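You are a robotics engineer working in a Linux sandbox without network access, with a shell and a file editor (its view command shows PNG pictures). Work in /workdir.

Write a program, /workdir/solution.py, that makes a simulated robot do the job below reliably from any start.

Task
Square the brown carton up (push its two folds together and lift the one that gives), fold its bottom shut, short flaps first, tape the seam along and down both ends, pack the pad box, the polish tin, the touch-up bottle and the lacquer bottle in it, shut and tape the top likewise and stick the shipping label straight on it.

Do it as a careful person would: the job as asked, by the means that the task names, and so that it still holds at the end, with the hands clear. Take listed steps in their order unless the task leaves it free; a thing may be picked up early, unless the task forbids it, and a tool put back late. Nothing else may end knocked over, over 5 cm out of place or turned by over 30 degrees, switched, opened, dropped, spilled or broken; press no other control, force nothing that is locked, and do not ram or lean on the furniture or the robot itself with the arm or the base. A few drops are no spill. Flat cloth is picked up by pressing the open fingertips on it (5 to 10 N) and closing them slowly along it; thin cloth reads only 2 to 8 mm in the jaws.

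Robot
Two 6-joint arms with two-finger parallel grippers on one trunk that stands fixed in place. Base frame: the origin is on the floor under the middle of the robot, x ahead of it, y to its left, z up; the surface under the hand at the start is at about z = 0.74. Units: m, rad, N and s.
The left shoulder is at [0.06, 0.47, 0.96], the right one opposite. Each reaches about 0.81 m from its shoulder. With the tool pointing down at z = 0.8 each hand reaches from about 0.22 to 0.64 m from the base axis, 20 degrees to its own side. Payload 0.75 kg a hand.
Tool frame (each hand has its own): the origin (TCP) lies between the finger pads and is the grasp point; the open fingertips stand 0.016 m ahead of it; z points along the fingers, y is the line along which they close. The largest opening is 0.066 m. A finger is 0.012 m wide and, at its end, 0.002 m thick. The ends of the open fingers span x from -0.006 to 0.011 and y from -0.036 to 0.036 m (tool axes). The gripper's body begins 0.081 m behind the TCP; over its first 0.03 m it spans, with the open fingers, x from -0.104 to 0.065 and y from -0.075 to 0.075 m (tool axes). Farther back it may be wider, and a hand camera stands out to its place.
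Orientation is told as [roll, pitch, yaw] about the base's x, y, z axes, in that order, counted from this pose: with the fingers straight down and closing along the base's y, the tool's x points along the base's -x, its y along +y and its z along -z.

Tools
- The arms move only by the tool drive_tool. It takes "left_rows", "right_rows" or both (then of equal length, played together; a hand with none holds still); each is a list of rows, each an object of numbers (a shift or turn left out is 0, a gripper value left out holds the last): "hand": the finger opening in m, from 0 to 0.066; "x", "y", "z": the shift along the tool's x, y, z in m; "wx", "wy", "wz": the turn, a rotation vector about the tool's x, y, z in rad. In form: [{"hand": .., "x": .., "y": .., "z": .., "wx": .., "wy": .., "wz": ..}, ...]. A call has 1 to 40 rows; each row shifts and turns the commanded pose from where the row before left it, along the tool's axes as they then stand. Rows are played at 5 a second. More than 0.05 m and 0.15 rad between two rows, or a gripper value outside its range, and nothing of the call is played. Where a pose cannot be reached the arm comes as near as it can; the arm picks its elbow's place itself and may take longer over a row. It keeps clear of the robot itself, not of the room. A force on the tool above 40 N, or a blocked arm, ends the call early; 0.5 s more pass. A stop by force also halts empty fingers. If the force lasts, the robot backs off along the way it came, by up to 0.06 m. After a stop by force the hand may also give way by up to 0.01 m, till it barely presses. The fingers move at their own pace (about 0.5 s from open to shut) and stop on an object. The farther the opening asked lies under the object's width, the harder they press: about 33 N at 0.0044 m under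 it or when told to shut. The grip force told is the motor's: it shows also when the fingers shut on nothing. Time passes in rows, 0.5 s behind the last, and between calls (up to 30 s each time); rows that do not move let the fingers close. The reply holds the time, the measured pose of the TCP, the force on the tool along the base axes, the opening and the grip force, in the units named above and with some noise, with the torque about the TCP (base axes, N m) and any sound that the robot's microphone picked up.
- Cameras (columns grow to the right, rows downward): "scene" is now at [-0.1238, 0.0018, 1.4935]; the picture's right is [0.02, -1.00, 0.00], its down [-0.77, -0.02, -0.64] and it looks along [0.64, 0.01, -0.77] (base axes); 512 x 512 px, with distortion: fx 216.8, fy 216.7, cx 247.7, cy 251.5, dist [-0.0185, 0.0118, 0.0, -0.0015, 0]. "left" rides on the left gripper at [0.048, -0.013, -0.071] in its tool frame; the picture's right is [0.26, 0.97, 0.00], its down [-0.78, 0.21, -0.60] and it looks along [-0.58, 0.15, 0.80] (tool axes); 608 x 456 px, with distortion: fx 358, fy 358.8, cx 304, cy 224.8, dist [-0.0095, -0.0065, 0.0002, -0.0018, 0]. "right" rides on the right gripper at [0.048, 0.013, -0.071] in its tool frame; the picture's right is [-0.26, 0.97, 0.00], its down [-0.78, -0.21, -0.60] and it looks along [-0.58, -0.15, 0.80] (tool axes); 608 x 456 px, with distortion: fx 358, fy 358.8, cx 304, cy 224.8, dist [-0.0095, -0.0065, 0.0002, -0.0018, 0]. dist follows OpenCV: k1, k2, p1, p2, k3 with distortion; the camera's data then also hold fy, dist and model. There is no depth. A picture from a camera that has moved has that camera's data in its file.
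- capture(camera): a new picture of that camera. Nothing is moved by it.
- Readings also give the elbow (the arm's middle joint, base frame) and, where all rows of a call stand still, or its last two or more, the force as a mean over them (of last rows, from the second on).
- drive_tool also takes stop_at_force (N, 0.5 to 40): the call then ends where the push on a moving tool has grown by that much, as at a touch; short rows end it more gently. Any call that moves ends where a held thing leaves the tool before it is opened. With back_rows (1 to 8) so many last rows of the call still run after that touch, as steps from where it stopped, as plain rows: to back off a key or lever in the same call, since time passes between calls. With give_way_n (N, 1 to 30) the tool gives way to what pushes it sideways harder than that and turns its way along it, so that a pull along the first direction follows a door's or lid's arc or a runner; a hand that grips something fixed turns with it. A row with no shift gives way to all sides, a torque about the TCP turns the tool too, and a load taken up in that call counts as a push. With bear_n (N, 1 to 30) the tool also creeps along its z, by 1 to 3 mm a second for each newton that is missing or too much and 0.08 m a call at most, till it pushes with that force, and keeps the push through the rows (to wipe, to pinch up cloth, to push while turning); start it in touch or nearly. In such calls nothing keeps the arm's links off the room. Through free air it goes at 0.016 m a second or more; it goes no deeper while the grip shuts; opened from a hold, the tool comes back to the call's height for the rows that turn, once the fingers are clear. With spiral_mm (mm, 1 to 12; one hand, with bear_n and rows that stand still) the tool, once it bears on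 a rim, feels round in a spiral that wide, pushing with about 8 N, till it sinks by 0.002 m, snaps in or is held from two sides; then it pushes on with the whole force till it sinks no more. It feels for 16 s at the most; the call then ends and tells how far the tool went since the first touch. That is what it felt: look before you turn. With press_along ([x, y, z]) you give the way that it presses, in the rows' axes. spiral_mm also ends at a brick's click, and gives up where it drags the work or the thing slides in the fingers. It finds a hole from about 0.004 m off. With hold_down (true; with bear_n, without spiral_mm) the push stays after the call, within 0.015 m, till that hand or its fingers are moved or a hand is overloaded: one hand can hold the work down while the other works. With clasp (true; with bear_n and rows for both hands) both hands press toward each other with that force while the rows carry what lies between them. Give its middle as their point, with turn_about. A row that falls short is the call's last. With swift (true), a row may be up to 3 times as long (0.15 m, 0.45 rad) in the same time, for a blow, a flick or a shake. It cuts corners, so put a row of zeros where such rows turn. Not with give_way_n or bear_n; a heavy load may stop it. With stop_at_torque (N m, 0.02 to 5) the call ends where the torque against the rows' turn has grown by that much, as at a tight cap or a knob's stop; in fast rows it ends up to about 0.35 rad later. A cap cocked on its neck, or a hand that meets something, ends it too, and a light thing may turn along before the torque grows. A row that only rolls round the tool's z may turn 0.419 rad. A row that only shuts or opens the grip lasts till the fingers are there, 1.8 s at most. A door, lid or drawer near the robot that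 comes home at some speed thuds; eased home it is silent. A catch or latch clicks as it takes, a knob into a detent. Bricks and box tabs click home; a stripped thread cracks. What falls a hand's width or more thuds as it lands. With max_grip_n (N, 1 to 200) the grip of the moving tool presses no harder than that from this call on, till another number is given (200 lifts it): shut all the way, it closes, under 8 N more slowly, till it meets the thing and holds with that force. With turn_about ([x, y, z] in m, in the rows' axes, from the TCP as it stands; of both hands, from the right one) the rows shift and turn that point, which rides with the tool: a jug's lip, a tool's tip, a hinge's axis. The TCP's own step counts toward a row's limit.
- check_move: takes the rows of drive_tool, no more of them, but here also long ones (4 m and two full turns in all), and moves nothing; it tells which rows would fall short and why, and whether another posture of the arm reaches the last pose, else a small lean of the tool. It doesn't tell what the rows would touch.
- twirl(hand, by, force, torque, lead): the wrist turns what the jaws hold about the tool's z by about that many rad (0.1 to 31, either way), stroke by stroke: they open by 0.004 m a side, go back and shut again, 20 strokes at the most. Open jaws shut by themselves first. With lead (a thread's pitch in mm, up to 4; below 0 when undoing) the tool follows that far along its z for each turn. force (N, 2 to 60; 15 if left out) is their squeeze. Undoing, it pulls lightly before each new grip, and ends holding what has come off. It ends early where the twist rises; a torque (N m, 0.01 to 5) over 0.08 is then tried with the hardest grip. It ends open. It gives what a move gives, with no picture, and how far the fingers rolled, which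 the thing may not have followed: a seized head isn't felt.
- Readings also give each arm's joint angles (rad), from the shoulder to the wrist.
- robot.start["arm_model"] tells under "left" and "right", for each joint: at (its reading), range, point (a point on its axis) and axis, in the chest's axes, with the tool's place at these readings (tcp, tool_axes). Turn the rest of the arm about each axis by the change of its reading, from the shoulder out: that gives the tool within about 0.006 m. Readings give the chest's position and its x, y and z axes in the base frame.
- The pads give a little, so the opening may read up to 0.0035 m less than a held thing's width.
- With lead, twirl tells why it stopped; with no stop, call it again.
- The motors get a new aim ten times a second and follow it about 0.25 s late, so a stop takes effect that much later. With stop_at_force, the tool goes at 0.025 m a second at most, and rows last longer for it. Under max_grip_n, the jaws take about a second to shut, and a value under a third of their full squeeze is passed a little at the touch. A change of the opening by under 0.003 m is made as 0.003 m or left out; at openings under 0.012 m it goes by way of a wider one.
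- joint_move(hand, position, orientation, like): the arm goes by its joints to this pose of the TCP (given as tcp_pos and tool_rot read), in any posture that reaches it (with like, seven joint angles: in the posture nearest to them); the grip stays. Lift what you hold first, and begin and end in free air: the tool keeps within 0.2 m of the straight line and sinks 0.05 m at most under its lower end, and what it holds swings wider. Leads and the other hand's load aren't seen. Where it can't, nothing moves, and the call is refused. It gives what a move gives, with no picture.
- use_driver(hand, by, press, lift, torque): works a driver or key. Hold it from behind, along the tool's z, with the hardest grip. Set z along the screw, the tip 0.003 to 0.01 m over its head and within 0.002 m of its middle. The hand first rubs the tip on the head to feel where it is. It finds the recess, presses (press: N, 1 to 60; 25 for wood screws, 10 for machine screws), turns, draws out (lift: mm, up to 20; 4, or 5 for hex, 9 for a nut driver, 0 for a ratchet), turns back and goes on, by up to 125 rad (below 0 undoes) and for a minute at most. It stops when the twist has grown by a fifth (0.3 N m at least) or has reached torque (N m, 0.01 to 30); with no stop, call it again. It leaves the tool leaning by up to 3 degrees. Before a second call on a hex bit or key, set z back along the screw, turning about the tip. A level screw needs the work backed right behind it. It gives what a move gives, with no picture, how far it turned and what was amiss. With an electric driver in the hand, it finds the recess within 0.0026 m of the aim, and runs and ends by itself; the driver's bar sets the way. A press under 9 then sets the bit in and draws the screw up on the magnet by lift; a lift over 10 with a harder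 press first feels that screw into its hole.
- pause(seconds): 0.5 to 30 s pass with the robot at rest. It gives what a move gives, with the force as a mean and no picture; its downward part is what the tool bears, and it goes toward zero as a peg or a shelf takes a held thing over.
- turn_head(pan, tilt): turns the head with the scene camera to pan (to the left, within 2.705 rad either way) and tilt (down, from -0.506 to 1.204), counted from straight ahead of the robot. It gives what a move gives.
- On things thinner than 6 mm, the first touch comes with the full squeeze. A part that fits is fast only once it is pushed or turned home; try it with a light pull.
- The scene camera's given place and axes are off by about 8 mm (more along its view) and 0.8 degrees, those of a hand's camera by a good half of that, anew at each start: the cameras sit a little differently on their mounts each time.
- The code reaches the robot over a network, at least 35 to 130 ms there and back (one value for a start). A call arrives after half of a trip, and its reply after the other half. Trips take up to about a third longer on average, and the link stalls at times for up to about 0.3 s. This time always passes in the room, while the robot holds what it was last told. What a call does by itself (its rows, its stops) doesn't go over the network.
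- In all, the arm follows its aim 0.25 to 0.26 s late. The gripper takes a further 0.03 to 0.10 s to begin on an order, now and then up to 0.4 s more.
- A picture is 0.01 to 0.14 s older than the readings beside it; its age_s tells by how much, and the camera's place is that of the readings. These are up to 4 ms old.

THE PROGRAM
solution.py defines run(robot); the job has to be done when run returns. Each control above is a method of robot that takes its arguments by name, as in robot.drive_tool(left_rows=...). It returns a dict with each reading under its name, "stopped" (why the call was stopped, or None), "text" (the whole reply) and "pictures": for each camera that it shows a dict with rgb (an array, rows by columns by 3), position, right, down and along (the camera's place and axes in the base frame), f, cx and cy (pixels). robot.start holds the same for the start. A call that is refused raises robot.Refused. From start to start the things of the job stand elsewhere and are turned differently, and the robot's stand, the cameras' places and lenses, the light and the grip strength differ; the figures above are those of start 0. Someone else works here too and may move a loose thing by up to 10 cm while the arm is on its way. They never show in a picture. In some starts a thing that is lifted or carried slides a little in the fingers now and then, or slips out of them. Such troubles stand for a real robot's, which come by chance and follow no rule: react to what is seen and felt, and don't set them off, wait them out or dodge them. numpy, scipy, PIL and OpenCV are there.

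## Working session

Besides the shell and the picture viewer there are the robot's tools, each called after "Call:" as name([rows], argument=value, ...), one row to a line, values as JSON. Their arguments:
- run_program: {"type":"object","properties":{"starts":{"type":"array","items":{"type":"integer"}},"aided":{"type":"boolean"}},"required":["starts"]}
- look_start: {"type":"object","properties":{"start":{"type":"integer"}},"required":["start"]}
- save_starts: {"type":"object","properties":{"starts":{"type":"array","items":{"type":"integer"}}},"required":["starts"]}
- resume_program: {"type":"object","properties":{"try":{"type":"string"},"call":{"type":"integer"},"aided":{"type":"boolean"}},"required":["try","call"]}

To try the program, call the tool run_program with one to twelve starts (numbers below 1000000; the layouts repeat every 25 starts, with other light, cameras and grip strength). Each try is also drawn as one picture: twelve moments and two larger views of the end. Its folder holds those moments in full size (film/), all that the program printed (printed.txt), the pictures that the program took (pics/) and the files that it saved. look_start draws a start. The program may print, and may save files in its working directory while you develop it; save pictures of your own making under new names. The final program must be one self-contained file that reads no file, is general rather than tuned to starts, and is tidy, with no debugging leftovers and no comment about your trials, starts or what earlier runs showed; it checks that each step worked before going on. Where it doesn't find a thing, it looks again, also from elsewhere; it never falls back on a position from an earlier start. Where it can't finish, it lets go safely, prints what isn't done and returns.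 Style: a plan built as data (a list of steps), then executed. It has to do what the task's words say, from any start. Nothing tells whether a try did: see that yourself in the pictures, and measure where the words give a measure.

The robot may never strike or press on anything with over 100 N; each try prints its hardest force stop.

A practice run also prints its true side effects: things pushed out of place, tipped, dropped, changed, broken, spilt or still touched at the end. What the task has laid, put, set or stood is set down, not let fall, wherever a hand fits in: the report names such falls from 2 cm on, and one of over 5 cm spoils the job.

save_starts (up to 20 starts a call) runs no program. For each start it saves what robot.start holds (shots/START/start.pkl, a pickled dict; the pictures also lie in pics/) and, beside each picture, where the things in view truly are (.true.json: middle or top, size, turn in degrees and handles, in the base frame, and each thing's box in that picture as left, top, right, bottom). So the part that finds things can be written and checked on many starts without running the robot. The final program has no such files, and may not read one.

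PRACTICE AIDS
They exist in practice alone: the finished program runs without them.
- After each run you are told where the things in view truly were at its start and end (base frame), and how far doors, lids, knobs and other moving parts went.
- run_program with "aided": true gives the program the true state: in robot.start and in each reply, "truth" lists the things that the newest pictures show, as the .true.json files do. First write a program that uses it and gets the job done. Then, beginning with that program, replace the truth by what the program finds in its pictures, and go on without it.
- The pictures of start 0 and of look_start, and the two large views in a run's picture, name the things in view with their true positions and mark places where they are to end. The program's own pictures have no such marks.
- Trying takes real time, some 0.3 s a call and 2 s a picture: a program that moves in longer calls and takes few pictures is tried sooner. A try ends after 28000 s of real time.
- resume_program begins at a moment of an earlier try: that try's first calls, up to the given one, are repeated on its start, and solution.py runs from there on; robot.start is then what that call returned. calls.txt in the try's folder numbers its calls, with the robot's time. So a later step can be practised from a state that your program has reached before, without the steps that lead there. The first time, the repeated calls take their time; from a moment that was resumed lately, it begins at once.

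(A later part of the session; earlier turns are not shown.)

```bash
cd /workdir && cat src/e_box.py src/f_tape.py src/g_goods.py
```

```text
# ---------------------------------------------------------------- the standing carton
# Its frame lies in the middle of its upper rim, with x along the seam.

BOTTOM_PLACE = level(0.345, 0.015, TABLE, 41)       # where both arms can fold and tape its bottom
TURNING_PLACE = level(0.36, -0.04, TABLE, 90)       # turn it over
TOP_PLACE = level(0.35, 0.003, TABLE, 42)           # pack it, and fold and tape its top
LABEL_PLACE = level(0.37, -0.07, TABLE, 90)         # and label it


def note_standing(job):
    flare = max(0, *(-FLAP * sin(angle) for angle in job.flaps[1::2]))
    job.body.things['carton'] = [block(job.carton, (-LENGTH / 2 - CARD, LENGTH / 2 + CARD),
                                       (-WIDTH / 2 - CARD - flare, WIDTH / 2 + CARD + flare),
                                       (TABLE - job.carton.p[2], max(CARD, *(FLAP * cos(angle) for angle in job.flaps))))]


def look_at_standing(job):
    def shape_for(opened, *flaps):
        return carton_shape(opened, flaps, job.lower)

    short = job.flaps[0]
    guesses = [(job.opened, *job.flaps)] + [(90, short, long, short, long) for long in (-45, 0, 45, 90)]
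    job.opened, *flaps = look_at_carton(job, shape_for, guesses, (6, 15, 20, 15, 20))
    job.flaps = vec(*flaps)
    note_standing(job)


def cage_way(side, x, y, z, yaw, lift, gap):
    """The open fingers either side of one of two opposite corners."""
    box, sign, play = level(x, y, z, yaw), -INWARD[side], 0.0025
    on_end = box.at(sign * (LENGTH / 2 + CARD + play), sign * (WIDTH / 2 + CARD - 0.028), lift - 0.0185)
    on_side = box.at(sign * (LENGTH / 2 + CARD - 0.046), sign * (WIDTH / 2 + CARD + play), lift - 0.0185)
    inward = np.cross(UP, unit(on_side - on_end))
    return fingertips_at((on_end + on_side) / 2 - inward * gap, leaning(inward, 35), TIP_BACK, norm(on_side - on_end))


def slide_box(job, goal, distance=0.008, angle=3.5):
    """Slides and turns the standing carton to a place, caged between the hands by two corners."""
    look_at_standing(job)
    for _ in range(3):
        start = job.carton
        if is_near(start, goal, distance, angle):
            return
        here, beyond = (*start.p, start.yaw), np.clip(goal.yaw - start.yaw, -4, 3.5)        # it lags in the cage
        there = (*goal.p[:2], start.p[2], goal.yaw + beyond)
        after = (*there[:3], goal.yaw)
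        keys = [(*here, 0.03, 0.05), (*here, 0, 0.02), (*here, 0, 0), (*there, 0, 0),
                (*after, 0, 0), (*after, 0, 0.02), (*after, 0.03, 0.05)]
        approach_carton(job, cage_way, keys)
        job.body.sweep(SIDES, cage_way, keys, step=0.009)
        job.carton = level(*after)
        note_standing(job)
        look_at_standing(job)
    require(is_near(job.carton, goal, 2 * distance, 2 * angle), 'the carton does not come along')


def clasp_way(side, x, y, z, yaw, roll, gap, force):
    """The open fingertips flat on one end wall; at roll 0 the hand's bulky side is up."""
    axis = heading(yaw)
    inward, across = INWARD[side] * axis, turn_about(axis, roll) @ -UP
    tilt = np.interp(roll, (0, 180), (8, -8))
    R = axes_from(inward * cos(tilt) + across * sin(tilt), across)
    point = vec(x, y, z) - inward * (LENGTH / 2 + CARD + gap + 0.006 * abs(sin(tilt)))
    return fingertips_at(point, R, opening=WIDE, force=inward * force)


def roll_box(job, start, end, height):
    """Clasps the carton by its end walls, lifts it, rolls it and sets it down.

    `start` and `end` are the point between the hands, its yaw and the hands' roll.
    """
    body, force = job.body, 5
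    high_start, high_end = ((*key[:2], height, *key[3:]) for key in (start, end))
    near_start, near_end = ((*key[:2], key[2] + 0.03, *key[3:]) for key in (start, end))
    lift = [(*near_start, 0.035, 0), (*start, 0.012, 0), (*start, 0.004, 0), (*start, 0, 0),
            (*start, 0, force / 2), (*start, 0, force), (*high_start, 0, force)]
    roll = [lift[-1], (*high_end, 0, force)]
    lower = [roll[-1], (*end, 0, force), (*end, 0, 0), (*end, 0.015, 0), (*near_end, 0.035, 0)]
    approach_carton(job, clasp_way, lift, roll, lower)
    body.sweep(SIDES, clasp_way, lift)
    body.sweep(SIDES, clasp_way, roll, step=0.011)
    body.sweep(SIDES, clasp_way, lower, step=0.007)


def turn_box_over(job):
    """Rolls the carton from its top flaps onto its taped bottom."""
    look_at_standing(job)
    x, y, _ = job.carton.p
    roll_box(job, (x, y, 0.843, job.carton.yaw, 180), (*TURNING_PLACE.p[:2], 0.8115, 90, 0), 0.882)
    job.carton = level(*TURNING_PLACE.p[:2], TABLE + HEIGHT + 0.0015, 90)
    job.opened, job.flaps, job.lower = 180 - job.opened, vec(0, 0, 0, 0), 90
    note_standing(job)
    look_at_standing(job)


def flap_way(hinge, out, R, opening, angle, radius, gap, push, face=1):
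    """The fingertips on a flap that is folded in by `angle`: on its outer face (1) or its inner (-1)."""
    along = UP * cos(angle) - out * sin(angle)
    normal = face * (out * cos(angle) + UP * sin(angle))
    point = hinge + along * radius + normal * (CARD * (face > 0) + gap + 0.006 * abs(normal @ R[:, 0]))
    return fingertips_at(point, R, opening=opening, force=-normal * push)


def short_flap_pose(box):
    def pose(side, angle, radius, gap, push):
        out = -INWARD[side] * box.R[:, 0]
        R = leaning(out, -np.interp(angle, (45, 110), (20, 12)))
        return flap_way(box.p + out * LENGTH / 2 - UP * CARD, out, R, 0.0, angle, radius, gap, push)
    return pose


def long_flap_pose(box, face=1):
    def pose(side, angle, radius, gap, push):
        out = -INWARD[side] * box.R[:, 1]
        R = leaning(-out, np.interp(angle, (-50, 0, 25), (8, 20, 45)) if face > 0 else np.interp(angle, (-75, 0), (25, 38)))
        return flap_way(box.p + out * WIDTH / 2, out, R, WIDE, angle, radius, gap, push, face)
    return pose


def bend_flaps(job, pose, near, bend, seconds, away):
    """Both hands come near a pair of flaps, bend them, hold them so and leave them; returns how far short they stayed."""
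    body = job.body
    bend, away = near[-1:] + bend, bend[-1:] + away
    approach_carton(job, pose, near, bend, away)
    body.sweep(SIDES, pose, near)
    body.settle(*SIDES)
    body.sweep(SIDES, pose, bend, step=0.004)
    body.wait(seconds)
    short = max(body.miss(side) @ -unit(body.arms[side].force) for side in SIDES)
    body.sweep(SIDES, pose, away, step=0.006)
    return short


def flare_long_flaps(job, place):
    """Bends both long flaps outward, so that a hand fits between them."""
    slide_box(job, place)
    start = max(job.flaps[1::2].max(), 0)
    bend_flaps(job, long_flap_pose(job.carton, face=-1), near=[(start, 0.1, 0.02, 0), (start, 0.055, 0.02, 0)],
               bend=[(start, 0.055, 0.008, 0), (-25, 0.055, 0.003, 4), (-50, 0.053, 0, 6), (-72, 0.05, 0, 6)], seconds=3,
               away=[(-45, 0.053, 0, 0), (-30, 0.055, 0.015, 0), (-30, 0.085, 0.04, 0)])
    job.flaps[1::2] = -45
    note_standing(job)
    look_at_standing(job)
    require(job.flaps[1::2].max() < -25, 'the long flaps do not stay out of the way')


def fold_short_flaps(job):
    """Folds both short flaps far in and holds them, so that they spring back to about level."""
    look_at_standing(job)
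    short = bend_flaps(job, short_flap_pose(job.carton), near=[(0, 0.07, 0.025, 0), (0, 0.06, 0.008, 0)],
                       bend=[(5, 0.06, 0, 0), (45, 0.057, 0, 2), (90, 0.05, 0, 3), (149, 0.047, 0, 6)], seconds=30,
                       away=[(120, 0.047, 0.002, 1), (80, 0.047, 0.004, 0), (60, 0.047, 0.02, 0), (0, 0.07, 0.03, 0)])
    job.flaps[::2] = 90
    look_at_standing(job)
    require(short < 0.012 and job.flaps[::2].min() > 60, 'the short flaps do not stay down')


def fold_long_flaps(job):
    """Folds both long flaps down; they spring back half way.

    While they lean outward, upright fingers push their edges: a push on their faces would lift the carton.
    """
    look_at_standing(job)
    start = job.flaps[1::2].min()
    near = ([(start, 0.095, 0.02, 0), (start - 15, 0.075, 0.01, 0), (start + 10, 0.045, 0, 2)] if start < 0
            else [(start, 0.06, 0.04, 0), (start, 0.045, 0.012, 0), (start, 0.045, 0, 0)])
    bend = [key for key in ((-35, 0.045, 0, 2), (0, 0.043, 0, 5), (30, 0.045, 0, 7), (90, 0.045, 0, 7)) if key[0] > near[2][0]]
    short = bend_flaps(job, long_flap_pose(job.carton), near[:2], near[2:] + bend, seconds=8,
                       away=[(45, 0.045, 0, 0), (30, 0.045, 0, 0), (30, 0.06, 0.03, 0)])
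    job.flaps[1::2] = 50
    look_at_standing(job)
    require(short < 0.012 and job.flaps[1::2].min() > 35, 'the long flaps do not go down')


# ---------------------------------------------------------------- taping

def gun_grasp(x, y, z, pitch):
    return Frame(vec(x, y, z), rot_y(-math.radians(pitch)) @ HAND_DOWN @ yawed(180))


GUN_GRASP = gun_grasp(-0.187, 0.0316, -0.003, 10)       # the tool as it takes the lying gun
GUN_HANGING = gun_grasp(-0.193, 0.033, -0.007, 52)      # and once the gun has swung down to its stop
GUN_BALLS = np.array([(x, y, z, 0.018) for x, y in ((0, 0), (-0.012, 0.018), (-0.035, 0.03)) for z in (-0.014, 0.014)]
                     + [(-0.105 + 0.027 * cos(a), 0.06 + 0.027 * sin(a), 0, 0.034) for a in range(0, 360, 60)]
                     + [(x, 0.0316, 0, 0.02) for x in np.linspace(-0.17, -0.283, 5)])


def gun_load(grasp):
    balls = np.c_[grasp.local(GUN_BALLS[:, :3]), GUN_BALLS[:, 3]]
    return Load(balls, 0.35, grasp.local((-0.11, 0.04, 0)), grasp.local(ZERO))


def gun_pose(box, grasp):
    """The roller at `along` and `height` from the middle of the lid, the handle raised by `pitch`."""
    def pose(_, along, height, pitch, push_along, push_up):
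        seam = box.R[:, 0]
        x, y = -seam * cos(pitch) - UP * sin(pitch), -seam * sin(pitch) + UP * cos(pitch)
        gun = Frame(box.at(along, 0, CARD + height), np.c_[x, y, np.cross(x, y)])
        return Way(*(gun * grasp), force=seam * push_along + UP * push_up)
    return pose


def hold_pose(box):
    """The right hand's open fingertips on the lid, one on each long flap."""
    def pose(_, along, across, height, push):
        R = leaning(heading(box.yaw + np.interp(height, (0, 0.045), (52, 40))), 40)
        return fingertips_at(box.at(along, across, CARD + height), R, TIP_FRONT, WIDE, -UP * push)
    return pose


TAIL = 0.045
GUN_NEAR = [(-0.142, -0.01, 92, 0, 0), (-0.13, -TAIL, 92, 0, 0)]
GUN_UP_WALL = [GUN_NEAR[-1], (-0.115, -TAIL, 92, 0, 0), (-0.115, -TAIL, 92, 5, 0), (-0.115, -0.012, 92, 5, 1),
               (-0.115, -0.004, 92, 0, 1), (-0.117, 0.017, 92, 0, 1), (-0.095, 0.017, 92, 1, 0),
               (-0.092, 0.012, 92, 0, -7), (-0.08, 0.012, 92, 1, -8)]
GUN_ALONG = [GUN_UP_WALL[-1], (0, 0.012, 62, 1, -8), (0.088, 0.012, 38, 1, -8)]
GUN_DOWN_WALL = [GUN_ALONG[-1], (0.1, 0.012, 35, 1, -6), (0.112, 0.01, 35, 2, 0), (0.123, 0.006, 35, 2, 0),
                 (0.123, -0.012, 35, 0, -1), (0.115, -0.012, 35, -5, -1), (0.115, -0.03, 35, -5, -2),
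                 (0.115, -TAIL, 35, -5, -2)]
GUN_CUT = [GUN_DOWN_WALL[-1], (0.115, -TAIL, 58, -5, 0)]
GUN_AWAY = [GUN_CUT[-1], (0.115, -TAIL, 58, 0, 0), (0.135, -0.05, 58, 0, 0), (0.135, 0.03, 58, 0, 0)]
HOLD_FAR = [(0.065, 0, 0.07, 0), (0.065, 0, 0.04, 0), (0.065, 0, 0, 20)]
HOLD_ASIDE = [HOLD_FAR[-1], (0.065, 0, 0, 0), (0.065, -0.01, 0.02, 0), (-0.03, -0.16, 0.05, 0)]
HOLD_NEAR = [HOLD_ASIDE[-1], (-0.05, 0, 0.04, 0), (-0.05, 0, 0.005, 0), (-0.05, 0, 0, 0), (-0.05, 0, 0, 15)]
HOLD_AWAY = [HOLD_NEAR[-1], (-0.05, 0, 0, 0), (-0.05, 0, 0.03, 0), HOLD_ASIDE[-1]]
GUN_KEYS = GUN_NEAR + GUN_UP_WALL + GUN_ALONG + GUN_DOWN_WALL + GUN_CUT + GUN_AWAY
HOLD_KEYS = HOLD_FAR + HOLD_ASIDE + HOLD_NEAR + HOLD_AWAY


def measure_grasp(job):
    """Sees how the gun sits in the left hand."""
    body, (_, grasp) = job.body, job.held['left']
    views, tool = [job.eyes.snap(camera) for camera in ('left', 'scene')], body.tool('left')
    result = fit(views, lambda change: (placed(tool * nudged(grasp, change).inverse, GUN.shape), [view.frame for view in views]),
                 np.zeros(6), (0.02, 0.1, 0.02, 0.006, 0.0015, 0.006), (0.02, 0.012, 0.006, 0.003, 0.002))
    require(result.support > 0.4, 'the tape gun does not sit in the hand as it should')
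    grasp = nudged(grasp, result.values)
    job.held['left'], body.arms['left'].load = (GUN, grasp), gun_load(grasp)
    return grasp


def take_gun(job):
    """Takes the gun by its handle, gently at first so that it swings down to its stop as it is lifted."""
    body = job.body
    way = Way(*(find(job, GUN) * GUN_GRASP), 0.05)
    body.travel({'left': [raised(way, 0.08), way, raised(way, 0.26)]})
    confirm(job, GUN, 'left')
    body.glide({'left': raised(way, 0.03)})
    body.settle('left')
    body.glide({'left': way}, step=0.008)
    body.grip('left', 0.0, max_grip_n=12)
    body.wait(1)
    require(0.012 < body.opening('left') < 0.03, 'the fingers missed the tape gun')
    del body.things[GUN.name]
    job.held['left'] = GUN, GUN_HANGING
    body.shift('left', UP * 0.16, step=0.008)
    body.wait(1)
    body.grip('left', 0.0, max_grip_n=200)
    body.arms['left'].load, body.arms['left'].opening = gun_load(GUN_HANGING), 0.02
    body.shift('left', UP * 0.08)
    measure_grasp(job)


def put_gun_back(job):
    """Lowers the gun onto its place, where it swings back to level between the loosened fingers."""
    body, place = job.body, job.places[GUN.name]
    way = Way(*(place * GUN_GRASP))
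    body.travel({'left': [raised(way, 0.22), way]}, step=0.025)
    body.glide({'left': raised(way, 0.145)}, step=0.015)
    body.arms['left'].load = EMPTY
    body.grip('left', 0.0, max_grip_n=12)
    body.glide({'left': raised(way, 0.002)}, step=0.008)
    body.grip('left', 0.05, max_grip_n=200)
    del job.held['left']
    body.shift('left', UP * 0.08, step=0.015)
    job.note(GUN, place)


def run_gun(job, keys, step, sound, complaint):
    """Moves the gun through its keys, and listens for the tape."""
    body = job.body
    body.sounds.clear()
    body.sweep(['left'], gun_pose(job.carton, job.held['left'][1]), keys, step=step)
    require(sound in body.sounds, complaint)


def lay_tape(job):
    """One strip: up the near end wall, along the seam and down the far one, while the right hand holds the lid."""
    body, hold = job.body, hold_pose(job.carton)
    approach_carton(job, gun_pose(job.carton, job.held['left'][1]), GUN_KEYS, sides=['left'])
    gun = gun_pose(job.carton, measure_grasp(job))
    body.sweep(['left'], gun, GUN_NEAR)
    body.settle('left')
    body.approach(['right'], hold, HOLD_KEYS)
    body.sweep(['right'], hold, HOLD_FAR, step=0.005)
    run_gun(job, GUN_UP_WALL, 0.005, 'rip', 'the tape does not take on the near end')
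    body.sweep(['right'], hold, HOLD_ASIDE, step=0.015)
    run_gun(job, GUN_ALONG, 0.006, 'rip', 'the tape does not run along the seam')
    body.sweep(['right'], hold, HOLD_NEAR, step=0.012)
    run_gun(job, GUN_DOWN_WALL, 0.005, 'rip', 'the tape does not take on the far end')
    run_gun(job, GUN_CUT + GUN_AWAY, 0.006, 'snap', 'the tape is not cut')
    body.sweep(['right'], hold, HOLD_AWAY, step=0.015)


def tape_seam(job, place):
    slide_box(job, place, 0.012, 5)
    job.body.rest('right')
    take_gun(job)
    lay_tape(job)
    job.flaps[1::2] = 90
    note_standing(job)
    put_gun_back(job)
    look_at_standing(job)
    require(job.flaps[1::2].min() > 70, 'the tape does not hold the flaps down')


# ---------------------------------------------------------------- the goods

SQUEEZE = 12
PARKING = [(0.5, -0.49), (0.41, -0.55), (0.5, -0.61), (0.41, -0.67), (0.59, -0.55), (0.5, -0.72)]

# A good's place in the carton: along and across the seam, the floor's height there, and how the hand holds it.
Berth = namedtuple('Berth', 'along across floor facing style')


def hold_on(good, facing, lean, offset=0.0, roll=0, skew=0):
    """The tool in a good's frame: its bulky side toward `facing`, its pads `offset` along from the middle."""
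    R = yawed(facing + skew) @ turn_about((1, 0, 0), roll) @ leaning(vec(1, 0, 0), lean)
    height = min(good.spans[0][2][1] - 0.009, 0.054)
    return Frame(heading(facing) * offset + UP * height - R @ vec(TIP_MIDDLE, 0, TIP - 0.007), R)


def hold_styles(good):
    """The leans and slants that a good may be taken with, the plainest first."""
    leans = range(10, 61, 10)
    if is_round(good):
        return [(lean,) for lean in leans]
    styles = itertools.product((0, *leans), (0, -0.015, -0.025), (0, -8, 8, -16, 16), (0, -10, 10, -20, 20))
    return sorted(styles, key=lambda style: np.abs(style) @ (0.5, 800, 2.5, 2))


def descent(side, way, height):
    """Ways that come straight down to this one, leaning away from the shoulder where the reach needs it."""
    def most_leeway(tool):
        return max(map(leeway, joint_choices(side, tool)), default=-1)

    wanted, sideways = min(0.2, most_leeway(way) - 0.005), np.cross(way.p - SHOULDER[side], UP)
    ways, lean = [way], 0
    for rise in height * np.linspace(0, 1, 6 + int(height / 0.015))[1:] ** 1.3:
        while most_leeway(high := Way(way.p + UP * rise, turn_about(sideways, lean) @ way.R)) < wanted and lean < 40:
            lean += 2
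        ways.insert(0, high)
    return ways


def ease_of(job, side, tool, ignore):
    """How well an arm can come down to a tool pose, by its leeway and its gap to other things; or None."""
    if max(map(leeway, joint_choices(side, tool)), default=-1) < 0.035:
        return None
    ways = descent(side, Way(*tool), 0.06)
    start, least = best_start(side, ways)
    if least < 0.03:
        return None
    q = trace(side, ways, start)[-1]
    gap = job.body.room(side, q, WIDE, ignore)[1:-1].min()
    hand = job.body.arms[side].balls(q)[8:]
    if gap < 0.004 or abs(q[4]) < 0.15 or (hand[:, 2] - hand[:, 3]).min() < TABLE + 0.005:
        return None
    return 3 * min(least, 0.2) + 15 * min(gap, 0.03) - 0.08 * abs(q[5]) - 0.05 * abs(q[3])


def easiest(job, side, good, options):
    """Of these frames and holds for a good, the pair that an arm manages best; or None."""
    rated = [(ease, option) for option in options if (ease := ease_of(job, side, option[0] * option[1], [good.name]))]
    return max(rated, key=lambda pair: pair[0])[1] if rated else None


def hold_for(job, side, good, frame, style):
    option = easiest(job, side, good, [(frame, hold_on(good, facing, *style))
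                                       for facing in range(0, 360, 15 if is_round(good) else 180)])
    return option and option[1]


def plan_carry(job, side, good, goals):
    """A hold that an arm can take a good with, and the first of the lists of goals that it can then set it on; or None."""
    for style in hold_styles(good):
        hold = hold_for(job, side, good, job.places[good.name], style)
        for frames in goals if hold else ():
            option = easiest(job, side, good, [(frame, hold) for frame in frames])
            if option:
                return good, side, hold, option[0]
    return None


def parking_goals(job, good):
    """The free places beside the right arm; the pad box is to point to the shoulder, so that it is easily taken again."""
    goals = []
    for x, y in PARKING:
        if all(norm(job.places[other.name].p[:2] - (x, y)) > 0.09 for other in GOODS if other is not good):
            outward = azimuth_of(vec(x, y, 0) - SHOULDER['right'])
            turns = range(0, 360, 15) if is_round(good) else (0, -20, 20, 180, 160, 200)
            goals.append([level(x, y, TABLE, outward + angle) for angle in turns])
    return goals


def relay_goals(job, good):
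    """Places on the flat carton from where the right arm can take a good on."""
    spots = [job.carton * level(x, y, 4 * CARD + 0.0005, 0) for x, y in ((0.02, -0.12), (0.07, -0.15), (-0.03, -0.1))]
    goals = [[spot * level(0, 0, 0, angle) for angle in range(0, 360, 15)] for spot in spots]
    return [[frame for frame in frames if is_round(good) or hold_for(job, 'right', good, frame, (30,))] for frames in goals]


def pick_good(job, good, side, hold):
    body, (length, width, height) = job.body, np.ptp(good.spans[0], axis=1)
    ways = descent(side, Way(*(job.places[good.name] * hold)), 0.06)
    body.travel({side: [ways[0]._replace(opening=WIDE)] + ways[1:]})
    ways = descent(side, Way(*(confirm(job, good, side) * hold)), 0.06)
    body.follow({side: [way._replace(opening=min(WIDE, width + 0.03)) for way in ways[:4]]})
    body.settle(side)
    body.follow({side: ways[4:]})
    body.grip(side, 0.0, max_grip_n=SQUEEZE)
    body.wait(0.5)
    require(-0.007 < body.opening(side) - width < 0.012, f'the fingers missed the {good.name}')
    del body.things[good.name]
    job.held[side] = good, hold
    body.arms[side].load = Load(np.array([[*hold.local(UP * height / 2), norm((length, height)) / 2]]))
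    body.arms[side].opening = width
    body.follow({side: ways[-2::-1]})


def set_good(job, side, frame, height):
    """Sets down what a hand holds, from that height, and goes back up."""
    body, (good, hold) = job.body, job.held[side]
    ways = descent(side, raised(Way(*(frame * hold)), 0.002), height)
    body.travel({side: ways}, step=0.025)
    middle = len(ways) // 3
    body.follow({side: ways[1:middle]})
    body.settle(side)
    require(body.opening(side) > 0.012, f'the {good.name} has slipped out')
    body.follow({side: ways[middle:]})
    body.arms[side].load = EMPTY
    body.grip(side, min(WIDE, body.opening(side) + 0.014), max_grip_n=200)
    del job.held[side]
    job.note(good, frame)
    body.follow({side: ways[-2::-1]})


def carry(job, good, side, hold, goal):
    if abs(job.body.arms[OTHER[side]].way.p[1]) < 0.35:
        job.body.rest(OTHER[side])
    pick_good(job, good, side, hold)
    set_good(job, side, goal, 0.06)
    job.body.grip(side, WIDE)
    confirm(job, good, side)


def is_parked(job, good):
    return job.places[good.name].p[1] < PARKING[0][1] + 0.03


def set_goods_aside(job, goods=GOODS):
    """Clears the middle of the table. What the right arm cannot reach, the left one hands on by way of the flat carton."""
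    for good in goods:
        if good.name not in job.places:
            find(job, good)
    while waiting := [good for good in goods if not is_parked(job, good)]:
        waiting.sort(key=lambda good: norm(job.places[good.name].p - SHOULDER['right']))
        plans = itertools.chain((plan_carry(job, 'right', good, parking_goals(job, good)) for good in waiting),
                                (plan_carry(job, 'left', good, relay_goals(job, good)) for good in waiting
                                 if job.opened == 2 and job.places[good.name].p[2] == TABLE))
        plan = next(filter(None, plans), None)
        require(plan, f'the {waiting[0].name} is out of reach')
        carry(job, *plan)


def pack(job, good, berth):
    """Stands a good on the carton's floor, clear of where the flaps will swing."""
    find(job, good)
    if not hold_for(job, 'right', good, job.places[good.name], berth.style):
        set_goods_aside(job, [good])
    hold = hold_for(job, 'right', good, job.places[good.name], berth.style)
    require(hold, f'the {good.name} is out of reach')
    look_at_standing(job)
    job.body.rest('left')
    box = job.carton
    goal = box * level(berth.along, berth.across, TABLE + berth.floor - box.p[2], berth.facing - azimuth_of(-hold.R[:, 0]))
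    pick_good(job, good, 'right', hold)
    set_good(job, 'right', goal, 0.195)
    del job.body.things[good.name]
    if not measure(good, [job.eyes.peer('right', goal.at(*good.spot), -UP, 0.3)], goal, 0.02):
        strays = hunt(job, good, next(overviews(job)))
        require(not any(inspect(job, good, stray) for stray in strays[:2]), f'the {good.name} has fallen beside the carton')
```

```bash
cd /workdir && cat src/h_label.py src/i_plan.py dev/sim.py dev/hook.py dev/exp.py dev/vo.py dev/mont.py
```

```text
# ---------------------------------------------------------------- the label

PINCH = 0.017 - LABEL_LENGTH / 2        # where along the label the fingertips hold it
LABEL_SPOT = level(0, -0.02, CARD, 180)  # its place on the lid: along the seam, and over the tape's edge


def pinch_pose(label, skew):
    """The left fingers over and under the label's near end, pitched down."""
    def pose(_, ahead, height, pitch, opening):
        axes = label.R @ yawed(skew)
        R = axes_from(axes[:, 0] * cos(pitch) - UP * sin(pitch), -axes[:, 1])
        return fingertips_at(label.at(PINCH + ahead, 0, height), R, opening=opening)
    return pose


def peeling_keys(pitch):
    return ([(-0.05, 0.03, pitch, 0.03), (-0.03, 0, pitch, 0.03)], [(-0.03, 0, pitch, 0.03), (0, 0, pitch, 0.03)],
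            [(0, 0, pitch, 0), (-0.002, 0.02, pitch, 0), (0.01, 0.06, pitch, 0), (0, 0.13, pitch, 0)])


def plan_pinch(job, label):
    """The flattest pitch and the least skew with which the left hand gets at the label."""
    for pitch, skew in sorted(itertools.product((25, 32, 39, 46), (0, -12, 12, -24, 24)), key=lambda o: o[0] + abs(o[1])):
        ways = ways_through('left', pinch_pose(label, skew), sum(peeling_keys(pitch), []))
        start, least = best_start('left', ways)
        if least > 0.08 and all(job.body.room('left', q, 0.03, [LABEL.name]).min() > 0.008
                                for q in trace('left', ways, start)[::6]):
            return pitch, skew
    raise Failure('the label is out of reach')


def peel_label(job):
    """Takes the label off its feeder; returns the pitch and skew of the pinch."""
    body, label = job.body, find(job, LABEL)
    pitch, skew = plan_pinch(job, label)
    pose, (near, pinch, peel) = pinch_pose(label, skew), peeling_keys(pitch)
    body.approach(['left'], pose, near, pinch, peel)
    body.sweep(['left'], pose, near)
    body.settle('left')
    body.sweep(['left'], pose, pinch, step=0.005)
    body.grip('left', 0.0)
    body.wait(0.5)
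    hold = label.inverse * body.tool('left')
    job.held['left'] = LABEL, hold
    body.arms['left'].load = Load(np.array([[*hold.local(ZERO), 0.055]]))
    body.sweep(['left'], pose, peel, step=0.004)
    return pitch, skew


def measure_label(job):
    """How the label in the left hand is shifted and turned from where it was meant to be."""
    meant, pinch = job.body.tool('left') * job.held['left'][1].inverse, Frame(vec(PINCH, 0, 0), np.eye(3))
    views = [job.eyes.peer('right', meant.p, vec(0.3, 0.6, -1), 0.27), job.eyes.snap('scene')]

    def model(values):
        drooping = pinch * Frame(ZERO, turn_about((0, 1, 0), values[3])) * pinch.inverse
        return placed(meant * drooping * level(*values[:2], 0, values[2]), label_shape()), [view.frame for view in views]

    result = fit(views, model, (0, 0, 0, 7), (0.004, 0.004, 8, 8), (0.012, 0.006, 0.003, 0.002))
    require(result.support > 0.35, 'the label has not come along')
    return level(*result.values[:2], 0, result.values[2])


def smoothing_pose(spot):
    """The right hand's fingertips on the label where it lies."""
    def pose(_, along, height, push):
        return fingertips_at(spot.at(along, 0, height), leaning(-spot.R[:, 0], 30), TIP_FRONT, 0.04, -UP * push)
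    return pose


def lay_label(job, pitch, skew):
    """Lays the label on the lid, far end first; the right hand holds that down while the left lets go, then smooths it."""
    body, spot, pitch = job.body, job.carton * LABEL_SPOT, pitch + 10
    near = [(0.018, 0.1, pitch, 0), (0.018, 0.06, pitch, 0)]
    lay = [near[-1], (0.018, 0.048, pitch, 0), (0.009, 0.035, pitch, 0), (0.004, 0.02, pitch, 0), (0.001, 0.008, pitch, 0)]
    leave = [(0.001, 0.008, pitch, 0.008), (-0.03, 0.012, pitch, 0.008), (-0.06, 0.05, pitch, 0.008)]
    hold = [(0.035, 0.05, 0), (0.035, 0.012, 0), (0.035, 0, 0), (0.035, 0, 8)]
    approach_carton(job, pinch_pose(spot, skew), near, lay, leave, sides=['left'])
    pinch, smooth = pinch_pose(spot * measure_label(job).inverse, skew), smoothing_pose(spot)
    body.sweep(['left'], pinch, near)
    body.settle('left')
    body.sweep(['left'], pinch, lay, step=0.004)
    body.arms['left'].load = EMPTY
    body.approach(['right'], smooth, hold)
    body.sweep(['right'], smooth, hold, step=0.005)
    body.grip('left', 0.008)
    del job.held['left']
    body.sweep(['left'], pinch, leave, step=0.004)
    body.rest('left')
    presses = hold[-1:]
    for before, along in itertools.pairwise(np.linspace(0.035, -0.04, 6)):
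        presses += [(before, 0, 0), (before, 0.012, 0), (along, 0.012, 0), (along, 0, 0), (along, 0, 10), (along, 0, 10)]
    body.sweep(['right'], smooth, presses + [(-0.04, 0, 0), (-0.04, 0.05, 0)])


def stick_label(job):
    slide_box(job, LABEL_PLACE, 0.015, 8)
    job.body.rest('right')
    lay_label(job, *peel_label(job))
    look_at_standing(job)
    spot = job.carton * LABEL_SPOT
    found = measure(LABEL._replace(shape=label_shape()), watch(job, spot.p), spot, 0.03, range(-30, 31, 5))
    require(found and abs(wrap(found.yaw - spot.yaw)) < 8, 'the label does not lie straight on the lid')


# ---------------------------------------------------------------- the plan

Step = namedtuple('Step', 'text action arguments tries', defaults=((), 3))


def clear_hands(job):
    job.body.rest(*SIDES)


def shutting(end, place):
    return [Step(f"fold the {end}'s short flaps", fold_short_flaps),
            Step(f"fold the {end}'s long flaps", fold_long_flaps),
            Step(f'tape the {end}', tape_seam, (place,))]


PLAN = [
    Step('find the carton and calibrate on it', calibrate),
    Step('find the other things', survey),
    Step('set the goods aside', set_goods_aside, tries=6),
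    Step('draw the carton to the middle', drag_carton),
    Step('square the carton up', square_carton, tries=4),
    Step('stand it up', stand_carton_up),
    Step("spread the bottom's long flaps", flare_long_flaps, (BOTTOM_PLACE,)),
    *shutting('bottom', BOTTOM_PLACE),
    Step('turn the carton crosswise', slide_box, (TURNING_PLACE, 0.015, 6)),
    Step('turn it over', turn_box_over),
    Step("spread the top's long flaps", flare_long_flaps, (TOP_PLACE,)),
    Step('pack the pad box', pack, (PAD_BOX, Berth(0.038, 0, 0.0075, 0, (15, -0.02)))),
    Step('pack the polish tin', pack, (TIN, Berth(-0.036, 0, 0.0075, 0, (-5,)))),
    Step('pack the touch-up bottle', pack, (TOUCH_UP, Berth(-0.004, 0.043, 0.005, 90, (15,)))),
    Step('pack the lacquer bottle', pack, (LACQUER, Berth(-0.004, -0.043, 0.005, -90, (5,)))),
    *shutting('top', TOP_PLACE),
    Step('stick the label on', stick_label),
    Step('take the hands away', clear_hands),
]


def let_go(job):
    """Takes both hands off whatever they touch, and puts down what they hold."""
    body = job.body
    for side, (thing, _) in list(job.held.items()):
        if body.opening(side) < 0.008:
            del job.held[side]
            job.places.pop(thing.name, None)
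            body.arms[side].load = EMPTY
    for side, arm in body.arms.items():
        if not arm.aim_known:
            body.anchor(side)
        if side not in job.held and body.opening(side) > 0.008:
            body.grip(side, min(WIDE, body.opening(side) + 0.012), max_grip_n=200)
    ways = {side: arm.way for side, arm in body.arms.items() if body.room(side, arm.q)[:-1].min() < 0.02}
    if ways:
        body.glide(ways)
        body.glide({side: way._replace(p=way.p + UP * 0.02 - way.R[:, 2] * 0.03) for side, way in ways.items()}, step=0.008)
    for side, (thing, _) in list(job.held.items()):
        if thing is GUN:
            body.rest('right')
            put_gun_back(job)
        else:
            set_good(job, side, job.places[thing.name], 0.06)


def carry_out(job, step):
    """Tries a step till it works; tells whether it did."""
    for _ in range(step.tries):
        try:
            step.action(job, *step.arguments)
            return True
        except (Failure, job.body.robot.Refused) as trouble:
            print(f'Trying to {step.text}: {trouble}.')
        try:
            let_go(job)
        except (Failure, job.body.robot.Refused) as trouble:
            print(f'Letting go: {trouble}.')
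    return False


def run(robot):
    job = Job(robot)
    for number, step in enumerate(PLAN):
        if not carry_out(job, step):
            print('Not done:', '; '.join(later.text for later in PLAN[number:]))
            return
    print('The carton is packed, taped and labelled.')
# offline logic test: fake kinematic robot, vision replaced by the truth; reports failures and least gaps per step
import glob,sys,pickle,time,traceback
for f in sorted(glob.glob('/workdir/src/*.py')): exec(compile(open(f).read(),f,'exec'))
exec(open('/workdir/dev/lay.py').read().split("if __name__")[0])
s_=open('/workdir/dev/off.py').read(); exec(s_[s_.index('class Fake'):])
np.set_printoptions(suppress=True,linewidth=200,precision=3)
LEAF=pickle.load(open('/workdir/dev/leaf.pkl','rb'))
def simulate(n):
    o=lay(n); F=Fake(startof(n)); job=Job(F); b=job.body; out=[]
    T={g.name:level(*o[g.name]['centre'][:2],TABLE,o[g.name]['yaw']) for g in GOODS}
    x=o.get('red tape gun',dict(centre=[.474,.363,.769],yaw=9)); T[GUN.name]=level(*x['centre'],x['yaw'])*level(.1415,-.0505,0,0)
    x=o['shipping label']; T['label']=level(*x['centre'],x['yaw']+90)
    yaw=o['brown carton inside']['yaw']+90; p=vec(*o['brown carton back wall']['centre'])+heading(yaw+90)*.14; T['carton']=level(p[0],p[1],TABLE,yaw)
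    G=globals(); G.update(ORIG)
    class V: frame=None
    Eyes.snap=lambda s,c:V(); Eyes.calibrate=lambda s,v,sh,f:(f,.9)
    G['hunt']=lambda job,th,v:[T[th.name]]
    G['measure']=lambda th,v,g,*a:T[th.name] if norm(T[th.name].p-g.p)<.03 else g
    def lac(job,shape_for,gs,sp): watch(job,job.carton.place(corners_of(shape_for(*gs[0])).mean(0))); return vec(*gs[0])
    G['look_at_carton']=lac
    G['fit']=lambda v,m,g,*a:Fit(vec(*g),.9,100,0)
    def sg(job,side,frame,h): T[job.held[side][0].name]=frame; ORIG['set_good'](job,side,frame,h); F.held[side]=0
    G['set_good']=sg
    def pg(job,good,side,hold): F.held[side]=good.spans[0][1][1]*2; ORIG['pick_good'](job,good,side,hold)
    G['pick_good']=pg
    def ca(job,good,side,hold,goal): info.append('%s:%s%d'%(good.name[:3],side[0],np.degrees(np.arccos(-hold.R[2,2])))); ORIG['carry'](job,good,side,hold,goal)
    G['carry']=ca
    def tg(job): F.held['left']=.02; ORIG['take_gun'](job); F.held['left']=0
    G['take_gun']=tg
    def pp(job,l): r=ORIG['plan_pinch'](job,l); info.append('pinch%d/%d'%r); return r
    G['plan_pinch']=pp
    class S(list):
        def __contains__(s,x): return True
    b.sounds=S(); worst={}; info=[]
    leaf=block(level(*LEAF[n][0],LEAF[n][1])*Frame(ZERO,turn_about((0,1,0),27)),(0,.01),(-.21,.21),(0,.297)) if n not in (5,6,13) else block(Frame(vec(.7,0,.74),turn_about((0,1,0),27)),(0,.01),(-.3,.3),(0,.297))
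    play=Body.play
    def spy(tracks,**k):
        L=max(map(len,tracks.values())); fn=sys._getframe(2).f_code.co_name
        for i in range(0,L,2):
            balls={s:b.arms[s].balls(*((tracks[s][min(i,len(tracks[s])-1)][:2]) if s in tracks else ())) for s in SIDES}
            names=['deck','foot','foot','post','leaf']+[k for k,bs in b.things.items() if k not in('carton','backdrop','unknown') for _ in bs]; blocks=FIXTURES[1:]+[leaf]+[x for k,bs in b.things.items() if k not in('carton','backdrop','unknown') for x in bs]
            for s in tracks:
                for nm,g in list(zip(names,gaps_to_blocks(balls[s],blocks)))+[('arm',gap_between(*balls.values()))]:
                    if nm=='foot' or (nm in (x.name for x in GOODS) and fn in('pick_good','set_good','carry')) or (nm==GUN.name and fn in('take_gun','put_gun_back','glide')) or (nm=='label' and fn=='peel_label'): continue
                    key=(cur[0],s[0],nm[:6])
                    if g<worst.get(key,LIM): worst[key]=g
        play(b,tracks,**k)
    b.play=spy; cur=['']; t0=time.time()
    for i,st in enumerate(PLAN):
        cur[0]='%d%s'%(i,st.action.__name__[:10])
        try: st.action(job,*st.arguments)
        except Failure as f:
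            out.append('FAIL %s: %s @%s'%(cur[0],f,'>'.join('%s:%d'%(x.name,x.lineno) for x in traceback.extract_tb(sys.exc_info()[2])[1:-1]))); break
    return '%2d t=%d cpu=%d %s %s | %s'%(n,F.t,time.time()-t0,' '.join(info),' '.join(out),' '.join('%s/%s/%s=%d'%(*k,v*1e3) for k,v in worst.items()))
LIM=.004
ORIG={k:globals()[k] for k in('set_good','pick_good','carry','take_gun','plan_pinch')}
if __name__=='__main__':
    from multiprocessing import Pool
    with Pool(2,maxtasksperchild=1) as p:
        for r in p.imap(simulate,[int(a) for a in sys.argv[1:]] or range(25)): print(r,flush=True)
# ======== dev only
import pickle, glob, time, traceback
np.set_printoptions(suppress=True, linewidth=200, precision=4)
class Proxy:
    def __init__(s, robot, n=0):
        s._r = robot; s.start = robot.start; s.Refused = robot.Refused; s.n = n; s.truth = robot.start.get('truth'); s.ncap = 0; s.last = robot.start; s.tag = ''
    def __getattr__(s, name):
        if name.startswith('_'): raise AttributeError(name)
        f = getattr(s._r, name)
        def call(**k):
            r = f(**k); s.n += 1
            if r.get('truth'): s.truth = r['truth']
            if name == 'capture':
                c = k['camera']; pickle.dump(dict(cam=c, tag=s.tag, n=s.n, pic=r['pictures'][c], rep={a: v for a, v in s.last.items() if a not in ('pictures', 'text', 'truth')}, truth=r.get('truth')), open('cap%03d.pkl' % s.ncap, 'wb')); s.ncap += 1
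            else:
                s.last = r
                for l in r['text'].split('\n'):
                    if l and not l.startswith(('left_', 'right_', 'time:', 'chest ', 'head pan', 'left joints allow', 'right joints allow', 'stops so far', 'truth')): print('   >', s.n, l[:160])
            return r
        return call
def truths(job): return {x['name'].replace('brown carton', 'c').replace(' ', '_'): x for x in job.body.robot.truth or []}
def tt(job, tag='', more=(), cam='scene'):
    r = job.body.robot; r.tag = tag
    if cam: r.capture(camera=cam)
    t = truths(job); o = []
    for n, x in t.items():
        if 'now' in x and (abs(x['now']) > 1.5 or 'wall' in n) and 'back_wall' not in n: o.append('%s=%d' % (''.join(w[0] for w in n.replace('back', 'k').split('_')[1:3]), x['now']))
    o.sort()
    if 'c_inside' in t: o.append('in %s y%d' % (t['c_inside']['top'], t['c_inside']['yaw']))
    for n in ('c',) + tuple(more):
        if n in t: x = t[n]; o.append('%s %s y%d t%d' % (n, x['centre'], x['yaw'], x['tilt']))
    print('  T#%d' % r.n, tag, ' '.join(o), '| miss', *[np.round(job.body.miss(s) * 1000).astype(int) for s in SIDES])
def true_box(job, z, near):
    t = truths(job); c = t['c']; yaw = near + wrap(c['yaw'] - near, 180); n = heading(yaw + 90)
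    k = next(x for m, x in t.items() if m.startswith('c_') and 'centre' in x and 'front' not in m)
    p = vec(*c['centre']) + n * 0.0715 * np.sign((vec(*k['centre']) - c['centre']) @ n)
    if 'c_left_wall' in t and 'c_right_wall' in t: p = (vec(*t['c_left_wall']['centre']) + t['c_right_wall']['centre']) / 2
    return level(p[0], p[1], z, yaw)
def save(job, name):
    r = job.body.robot; job.body.robot = None; rep = job.body.reply; job.body.reply = {k: v for k, v in rep.items() if k != 'pictures'}
    open('state%04d.pkl' % r.n, 'wb').write(dumps(job))
    job.body.robot = r; job.body.reply = rep; print('== saved at call', r.n, 't=%d' % rep.get('time', 0), name)
import io
class P_(pickle.Pickler):
    def persistent_id(s, o):
        if (isinstance(o, type) or callable(o)) and getattr(o, '__name__', None) in globals() and globals()[o.__name__] is o: return o.__name__
class U_(pickle.Unpickler):
    def persistent_load(s, n): return globals()[n]
def dumps(o): f = io.BytesIO(); P_(f).dump(o); return f.getvalue()
def load(robot, run, call):
    job = U_(open(glob.glob('/workdir/runs/%03d_start*/state%04d.pkl' % (run, call) if isinstance(run, int) else '/workdir/runs/%s/state%04d.pkl' % (run, call))[0], 'rb')).load()
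    job.body.robot = Proxy(robot, call); return job
DQ1 = {'left': [-0.2, -0.1, 0.5, 0.2, -0.9, -3.2], 'right': [1.0, 0.1, -0.3, -2.9, -0.2, -1.5]}
def look_way(side, target, direction, dist, right):
    s = -INWARD[side]; cam = Frame(vec(0.048, -0.013 * s, -0.071), axes_from(vec(-0.58, 0.15 * s, 0.80), vec(0.26 * s, 0.97, 0)))
    d = unit(direction); return Way(*(Frame(np.asarray(target) - d * dist, axes_from(d, vec(*right))) * cam.inverse))
JOB = [None]; LOG = [True]; CAM = ['scene']
def _wrap(name):
    f = getattr(Body, name)
    def g(self, *a, **k):
        r = f(self, *a, **k)
        if LOG[0] and JOB[0] is not None:
            import sys
            tt(JOB[0], sys._getframe(1).f_code.co_name + (' ' + ','.join('%.3g' % v for v in a[2][-1]) if name == 'sweep' else ' wait') + ' ' + ''.join(x[0] for x in self.sounds[-9:]), getattr(JOB[0], 'cur', ()), CAM[0])
        return r
    setattr(Body, name, g)
_wrap('sweep'); _wrap('wait')
def true_thing(job, name):
    t = truths(job).get(name.replace(' ', '_'))
    if t is None:
        job.body.rest(*SIDES); job.body.robot.capture(camera='scene'); t = truths(job)[name.replace(' ', '_')]
    return t
def true_good(job, g): t = true_thing(job, g.name); note_good(job, g, level(*t['centre'][:2], t['foot_top_z'][0], t['yaw']))
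def true_flat(job, angle=2): t = true_thing(job, 'c'); lay_carton(job, level(*t['centre'][:2], TABLE, t['yaw'] + 90), angle)
def true_gun(job): t = true_thing(job, 'red tape gun'); note_gun(job, level(*t['centre'], t['yaw']) * level(.1415, -.0505, 0, 0))
_route = Body.route
def route(self, side, goal, opening):
    names = ['table', 'deck', 'foot', 'foot', 'post'] + [n for n, bs in self.things.items() for _ in bs] + ['arm']
    for w, q in (('start', self.arms[side].q), ('goal', goal)):
        g = self.room(side, q, opening)
        if g.min() < 0: print('  ! route', side, w, names[g.argmin()], round(g.min(), 3))
    return _route(self, side, goal, opening)
Body.route = route
class J: pass
def true_grasp(job):
    job.body.robot.capture(camera='scene'); t = truths(job)['red_tape_gun']; tool = job.body.tool('left')
    def res(v):
        g = tool * gun_grasp(v[0], v[1], v[2], v[3]).inverse
        return np.r_[(g.at(-.1415, .0505, 0) - t['centre']) / .001, wrap(g.yaw - t['yaw']) * norm(g.R[:2, 0]), np.degrees(np.arccos(g.R[2, 2])) - t['tilt']]
    f = least_squares(res, [-.193, .033, -.007, 52], x_scale=[.001, .001, .001, 1]); print('grasp', f.x, f.fun); return gun_grasp(*f.x)
def any_look(job, side, target, direction, dist):
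    b = job.body; best = None; rng = np.random.default_rng(1)
    for i in range(600):
        d = unit(unit(direction) + rng.normal(0, .3 * i / 600 + .01, 3)); w = look_way(side, target, d, dist * (1 + rng.uniform(0, i / 1000)), rng.normal(0, 1, 3))
        q, lw = best_start(side, [w])
        if lw > .1 and b.room(side, q).min() > .03: return w
def see(job, z, near, **k):
    tt(job, 'see'); stand_box(job, true_box(job, z, near), **k); print('box', job.box.p, job.box.yaw)
def true_label(job): t = true_thing(job, 'shipping label'); note_label(job, level(*t['centre'], t['yaw'] + 90))
def run(robot):
    robot = Proxy(robot); job = J(); b = job.body = Body(robot); e = job.eyes = Eyes(b)
    b.things['low'] = [block(BASE, (0.1, 1), (-1, 1), (TABLE, 0.82))]
    robot.turn_head(pan=0, tilt=0.9); b.rest(*SIDES); robot.tag = 'first'; e.snap('scene'); t = truths(job); t0 = time.process_time()
    c = t['c']; mid = level(*c['centre'], c['yaw']).at(.07, 0, 0)
    for side in SIDES:
        robot.tag = 'cal'; e.circle(side, mid, 12); b.rest(side)
    robot.tag = 'second'; e.snap('scene')
    for n in ['red tape gun', 'shipping label'] + [g.name for g in GOODS]:
        x = t.get(n.replace(' ', '_'))
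        if not x: print('no', n); continue
        p = vec(*x['centre']); side = 'left' if p[1] > 0 else 'right'; robot.tag = n
        out = unit((p - SHOULDER[side]) * (1, 1, 0))
        for a in (-35, 35):
            try: e.peer(side, p, yawed(a) @ out * .7 - UP, .24)
            except Failure as f: print(n, f)
        b.rest(side)
    print('cpu', time.process_time() - t0)
# offline vision harness: exec after src
import glob,pickle,sys,time,os
for f in sorted(glob.glob('/workdir/src/*.py')): exec(compile(open(f).read(),f,'exec'))
np.set_printoptions(suppress=True,linewidth=200,precision=4)
def caps(run,st='*'): return [pickle.load(open(f,'rb')) for f in sorted(glob.glob(glob.glob('/workdir/runs/%03d_start%s'%(run,st))[0]+'/cap*.pkl'))]
def startof(n): return pickle.load(open('/workdir/shots/%d/start.pkl'%n,'rb'))
class R_: pass
def eyes_for(n):
    r=R_(); r.start=startof(n); return Eyes(Body(r))
def view(e,d):
    e.body.reply=d['rep']; v=View(e,d['cam'],d['pic']); v.rgb=d['pic']['rgb']; v.truth={x['name'].replace('brown carton','c').replace(' ','_'):x for x in d.get('truth') or []}; v.tag=d.get('tag'); return v
def shot(n):
    e=eyes_for(n); s=e.body.reply; import json
    t=json.load(open(glob.glob('/workdir/shots/%d/pics/*scene.true.json'%n)[0]))
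    return e,view(e,dict(rep=s,cam='scene',pic=s['pictures']['scene'],truth=t if isinstance(t,list) else t['things']))
def zoom(v,p,r=60,size=300,draw=None,img=None):
    u=v.project(np.array([p],float))[0]; k=size/(2*r); M=np.array([[k,0,size/2-k*u[0]],[0,k,size/2-k*u[1]]])
    im=cv2.warpAffine(np.ascontiguousarray(v.rgb[:,:,::-1]) if img is None else img,M,(size,size),flags=cv2.INTER_CUBIC)
    if im.ndim==2: im=cv2.cvtColor((im*255).clip(0,255).astype(np.uint8),cv2.COLOR_GRAY2BGR)
    for pts,col in draw or []:
        for q in pts: cv2.circle(im,tuple(int(x) for x in np.round((M@np.r_[q,1])*8)),8,col,-1,cv2.LINE_AA,3)
    return im
def sheet(ims,cols):
    ims=list(ims)
    while len(ims)%cols: ims.append(ims[0]*0)
    cv2.imwrite('/tmp/m.png',np.vstack([np.hstack(ims[i:i+cols]) for i in range(0,len(ims),cols)]))
def true_flat(vs):
    t={}
    for v in vs: t.update(v.truth)
    a,c=(vec(*t[k]['centre']) for k in ('c_back_bottom_flap','c_back_top_flap')); yaw=azimuth_of(c-a)
    y2=t['c_inside']['yaw']+90; yaw=y2+np.clip(wrap(yaw-y2),-.5,.5)
    ps=[vec(*t[k]['centre'])+heading(yaw+90)*d for k,d in (('c_back_wall',.1399),('c_left_wall',-.030),('c',0),('c_back_top_flap',.1399),('c_back_bottom_flap',.1399)) if k in t]
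    p=np.mean(ps,0); return level(p[0],p[1],TABLE,yaw)
def outl(v,shape,r=2):
    o=Outline(v,shape,v.frame,4); c=corners_of(shape); u=v.project(o.points(c)); vis=np.isfinite(v.sample(o.colours,u[:,None])[:,0]); o.match(v,u,r); m=v.project(o.points(c)); return [(u[vis],(0,0,255)),(m-o.normals*o.errors(v,c,v.frame)[:,None],(0,255,0))]
def whole(v,draw,sc=.5):
    im=np.ascontiguousarray(v.rgb[:,:,::-1]).copy(); im[v.hidden]=im[v.hidden]//2+np.array([60,0,0],np.uint8)
    for pts,col in draw:
        for q in pts: cv2.circle(im,tuple(int(x) for x in np.round(q*8)),12,col,-1,cv2.LINE_AA,3)
    if v.camera=='scene': im=cv2.resize(im[130:358,96:400],(608,456))
    return cv2.resize(im,None,fx=sc,fy=sc,interpolation=cv2.INTER_AREA)
def rectify(v,frame,xs,ys,res,grid=.01):
    X,Y=np.meshgrid(np.arange(*xs,res),np.arange(ys[1],ys[0],-res)); u=v.project(frame.place(np.stack([X,Y,0*X],-1))).astype(np.float32)
    im=cv2.remap(np.ascontiguousarray(v.rgb[:,:,::-1]),u,None,cv2.INTER_CUBIC)
    for x in np.arange(math.ceil(xs[0]/grid),xs[1]/grid):
        for y in np.arange(math.ceil(ys[0]/grid),ys[1]/grid): cv2.circle(im,(round((x*grid-xs[0])/res),round((ys[1]-y*grid)/res)),1,(255,0,0) if x==0 or y==0 else (0,200,255),-1)
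    return im
def calibrated(run,st):
    e=eyes_for(st); C=caps(run,st); vs=[view(e,d) for d in C]; cal=[v for v in vs if v.tag in('cal','first','second')]; f,r=e.calibrate(cal,FLAT.shape,true_flat(cal))
    for v in vs: v.align(e.errors)
    return e,vs
def true_frame(t,name):
    x=t[name.replace(' ','_')]
    if 'gun' in name: return level(*x['centre'],x['yaw'])*level(.1415,-.0505,0,0)
    if 'label' in name: return level(*x['centre'],x['yaw']+90)
    return level(*x['centre'][:2],TABLE,x['yaw'])
import sys,pickle,glob,cv2,numpy as np
a=sys.argv[1].split(':')
run=glob.glob('/workdir/runs/%03d_start%s'%(int(a[0]),a[1] if len(a)>1 else '*'))[0]
sc=float(sys.argv[2]); cols=int(sys.argv[3])
fs=sorted(glob.glob(run+'/cap*.pkl'))
idx=[int(a) for a in sys.argv[4:]] or range(len(fs))
ims=[]
for i in idx:
    d=pickle.load(open(fs[i],'rb')); im=np.ascontiguousarray(d['pic']['rgb'][:,:,::-1])
    if d['cam']!='scene': im=cv2.rotate(im,cv2.ROTATE_180)
    else: im=cv2.resize(im[130:358,96:400],(608,456),interpolation=cv2.INTER_CUBIC)
    im=cv2.resize(im,None,fx=sc,fy=sc,interpolation=cv2.INTER_AREA if sc<1 else cv2.INTER_CUBIC)
    cv2.putText(im,'%d %s %s'%(i,d['cam'][0],d['tag']),(4,14),0,0.45,(0,255,255),1); ims.append(im)
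while len(ims)%cols: ims.append(ims[0]*0)
cv2.imwrite('/tmp/m.png',np.vstack([np.hstack(ims[i:i+cols]) for i in range(0,len(ims),cols)]))
```

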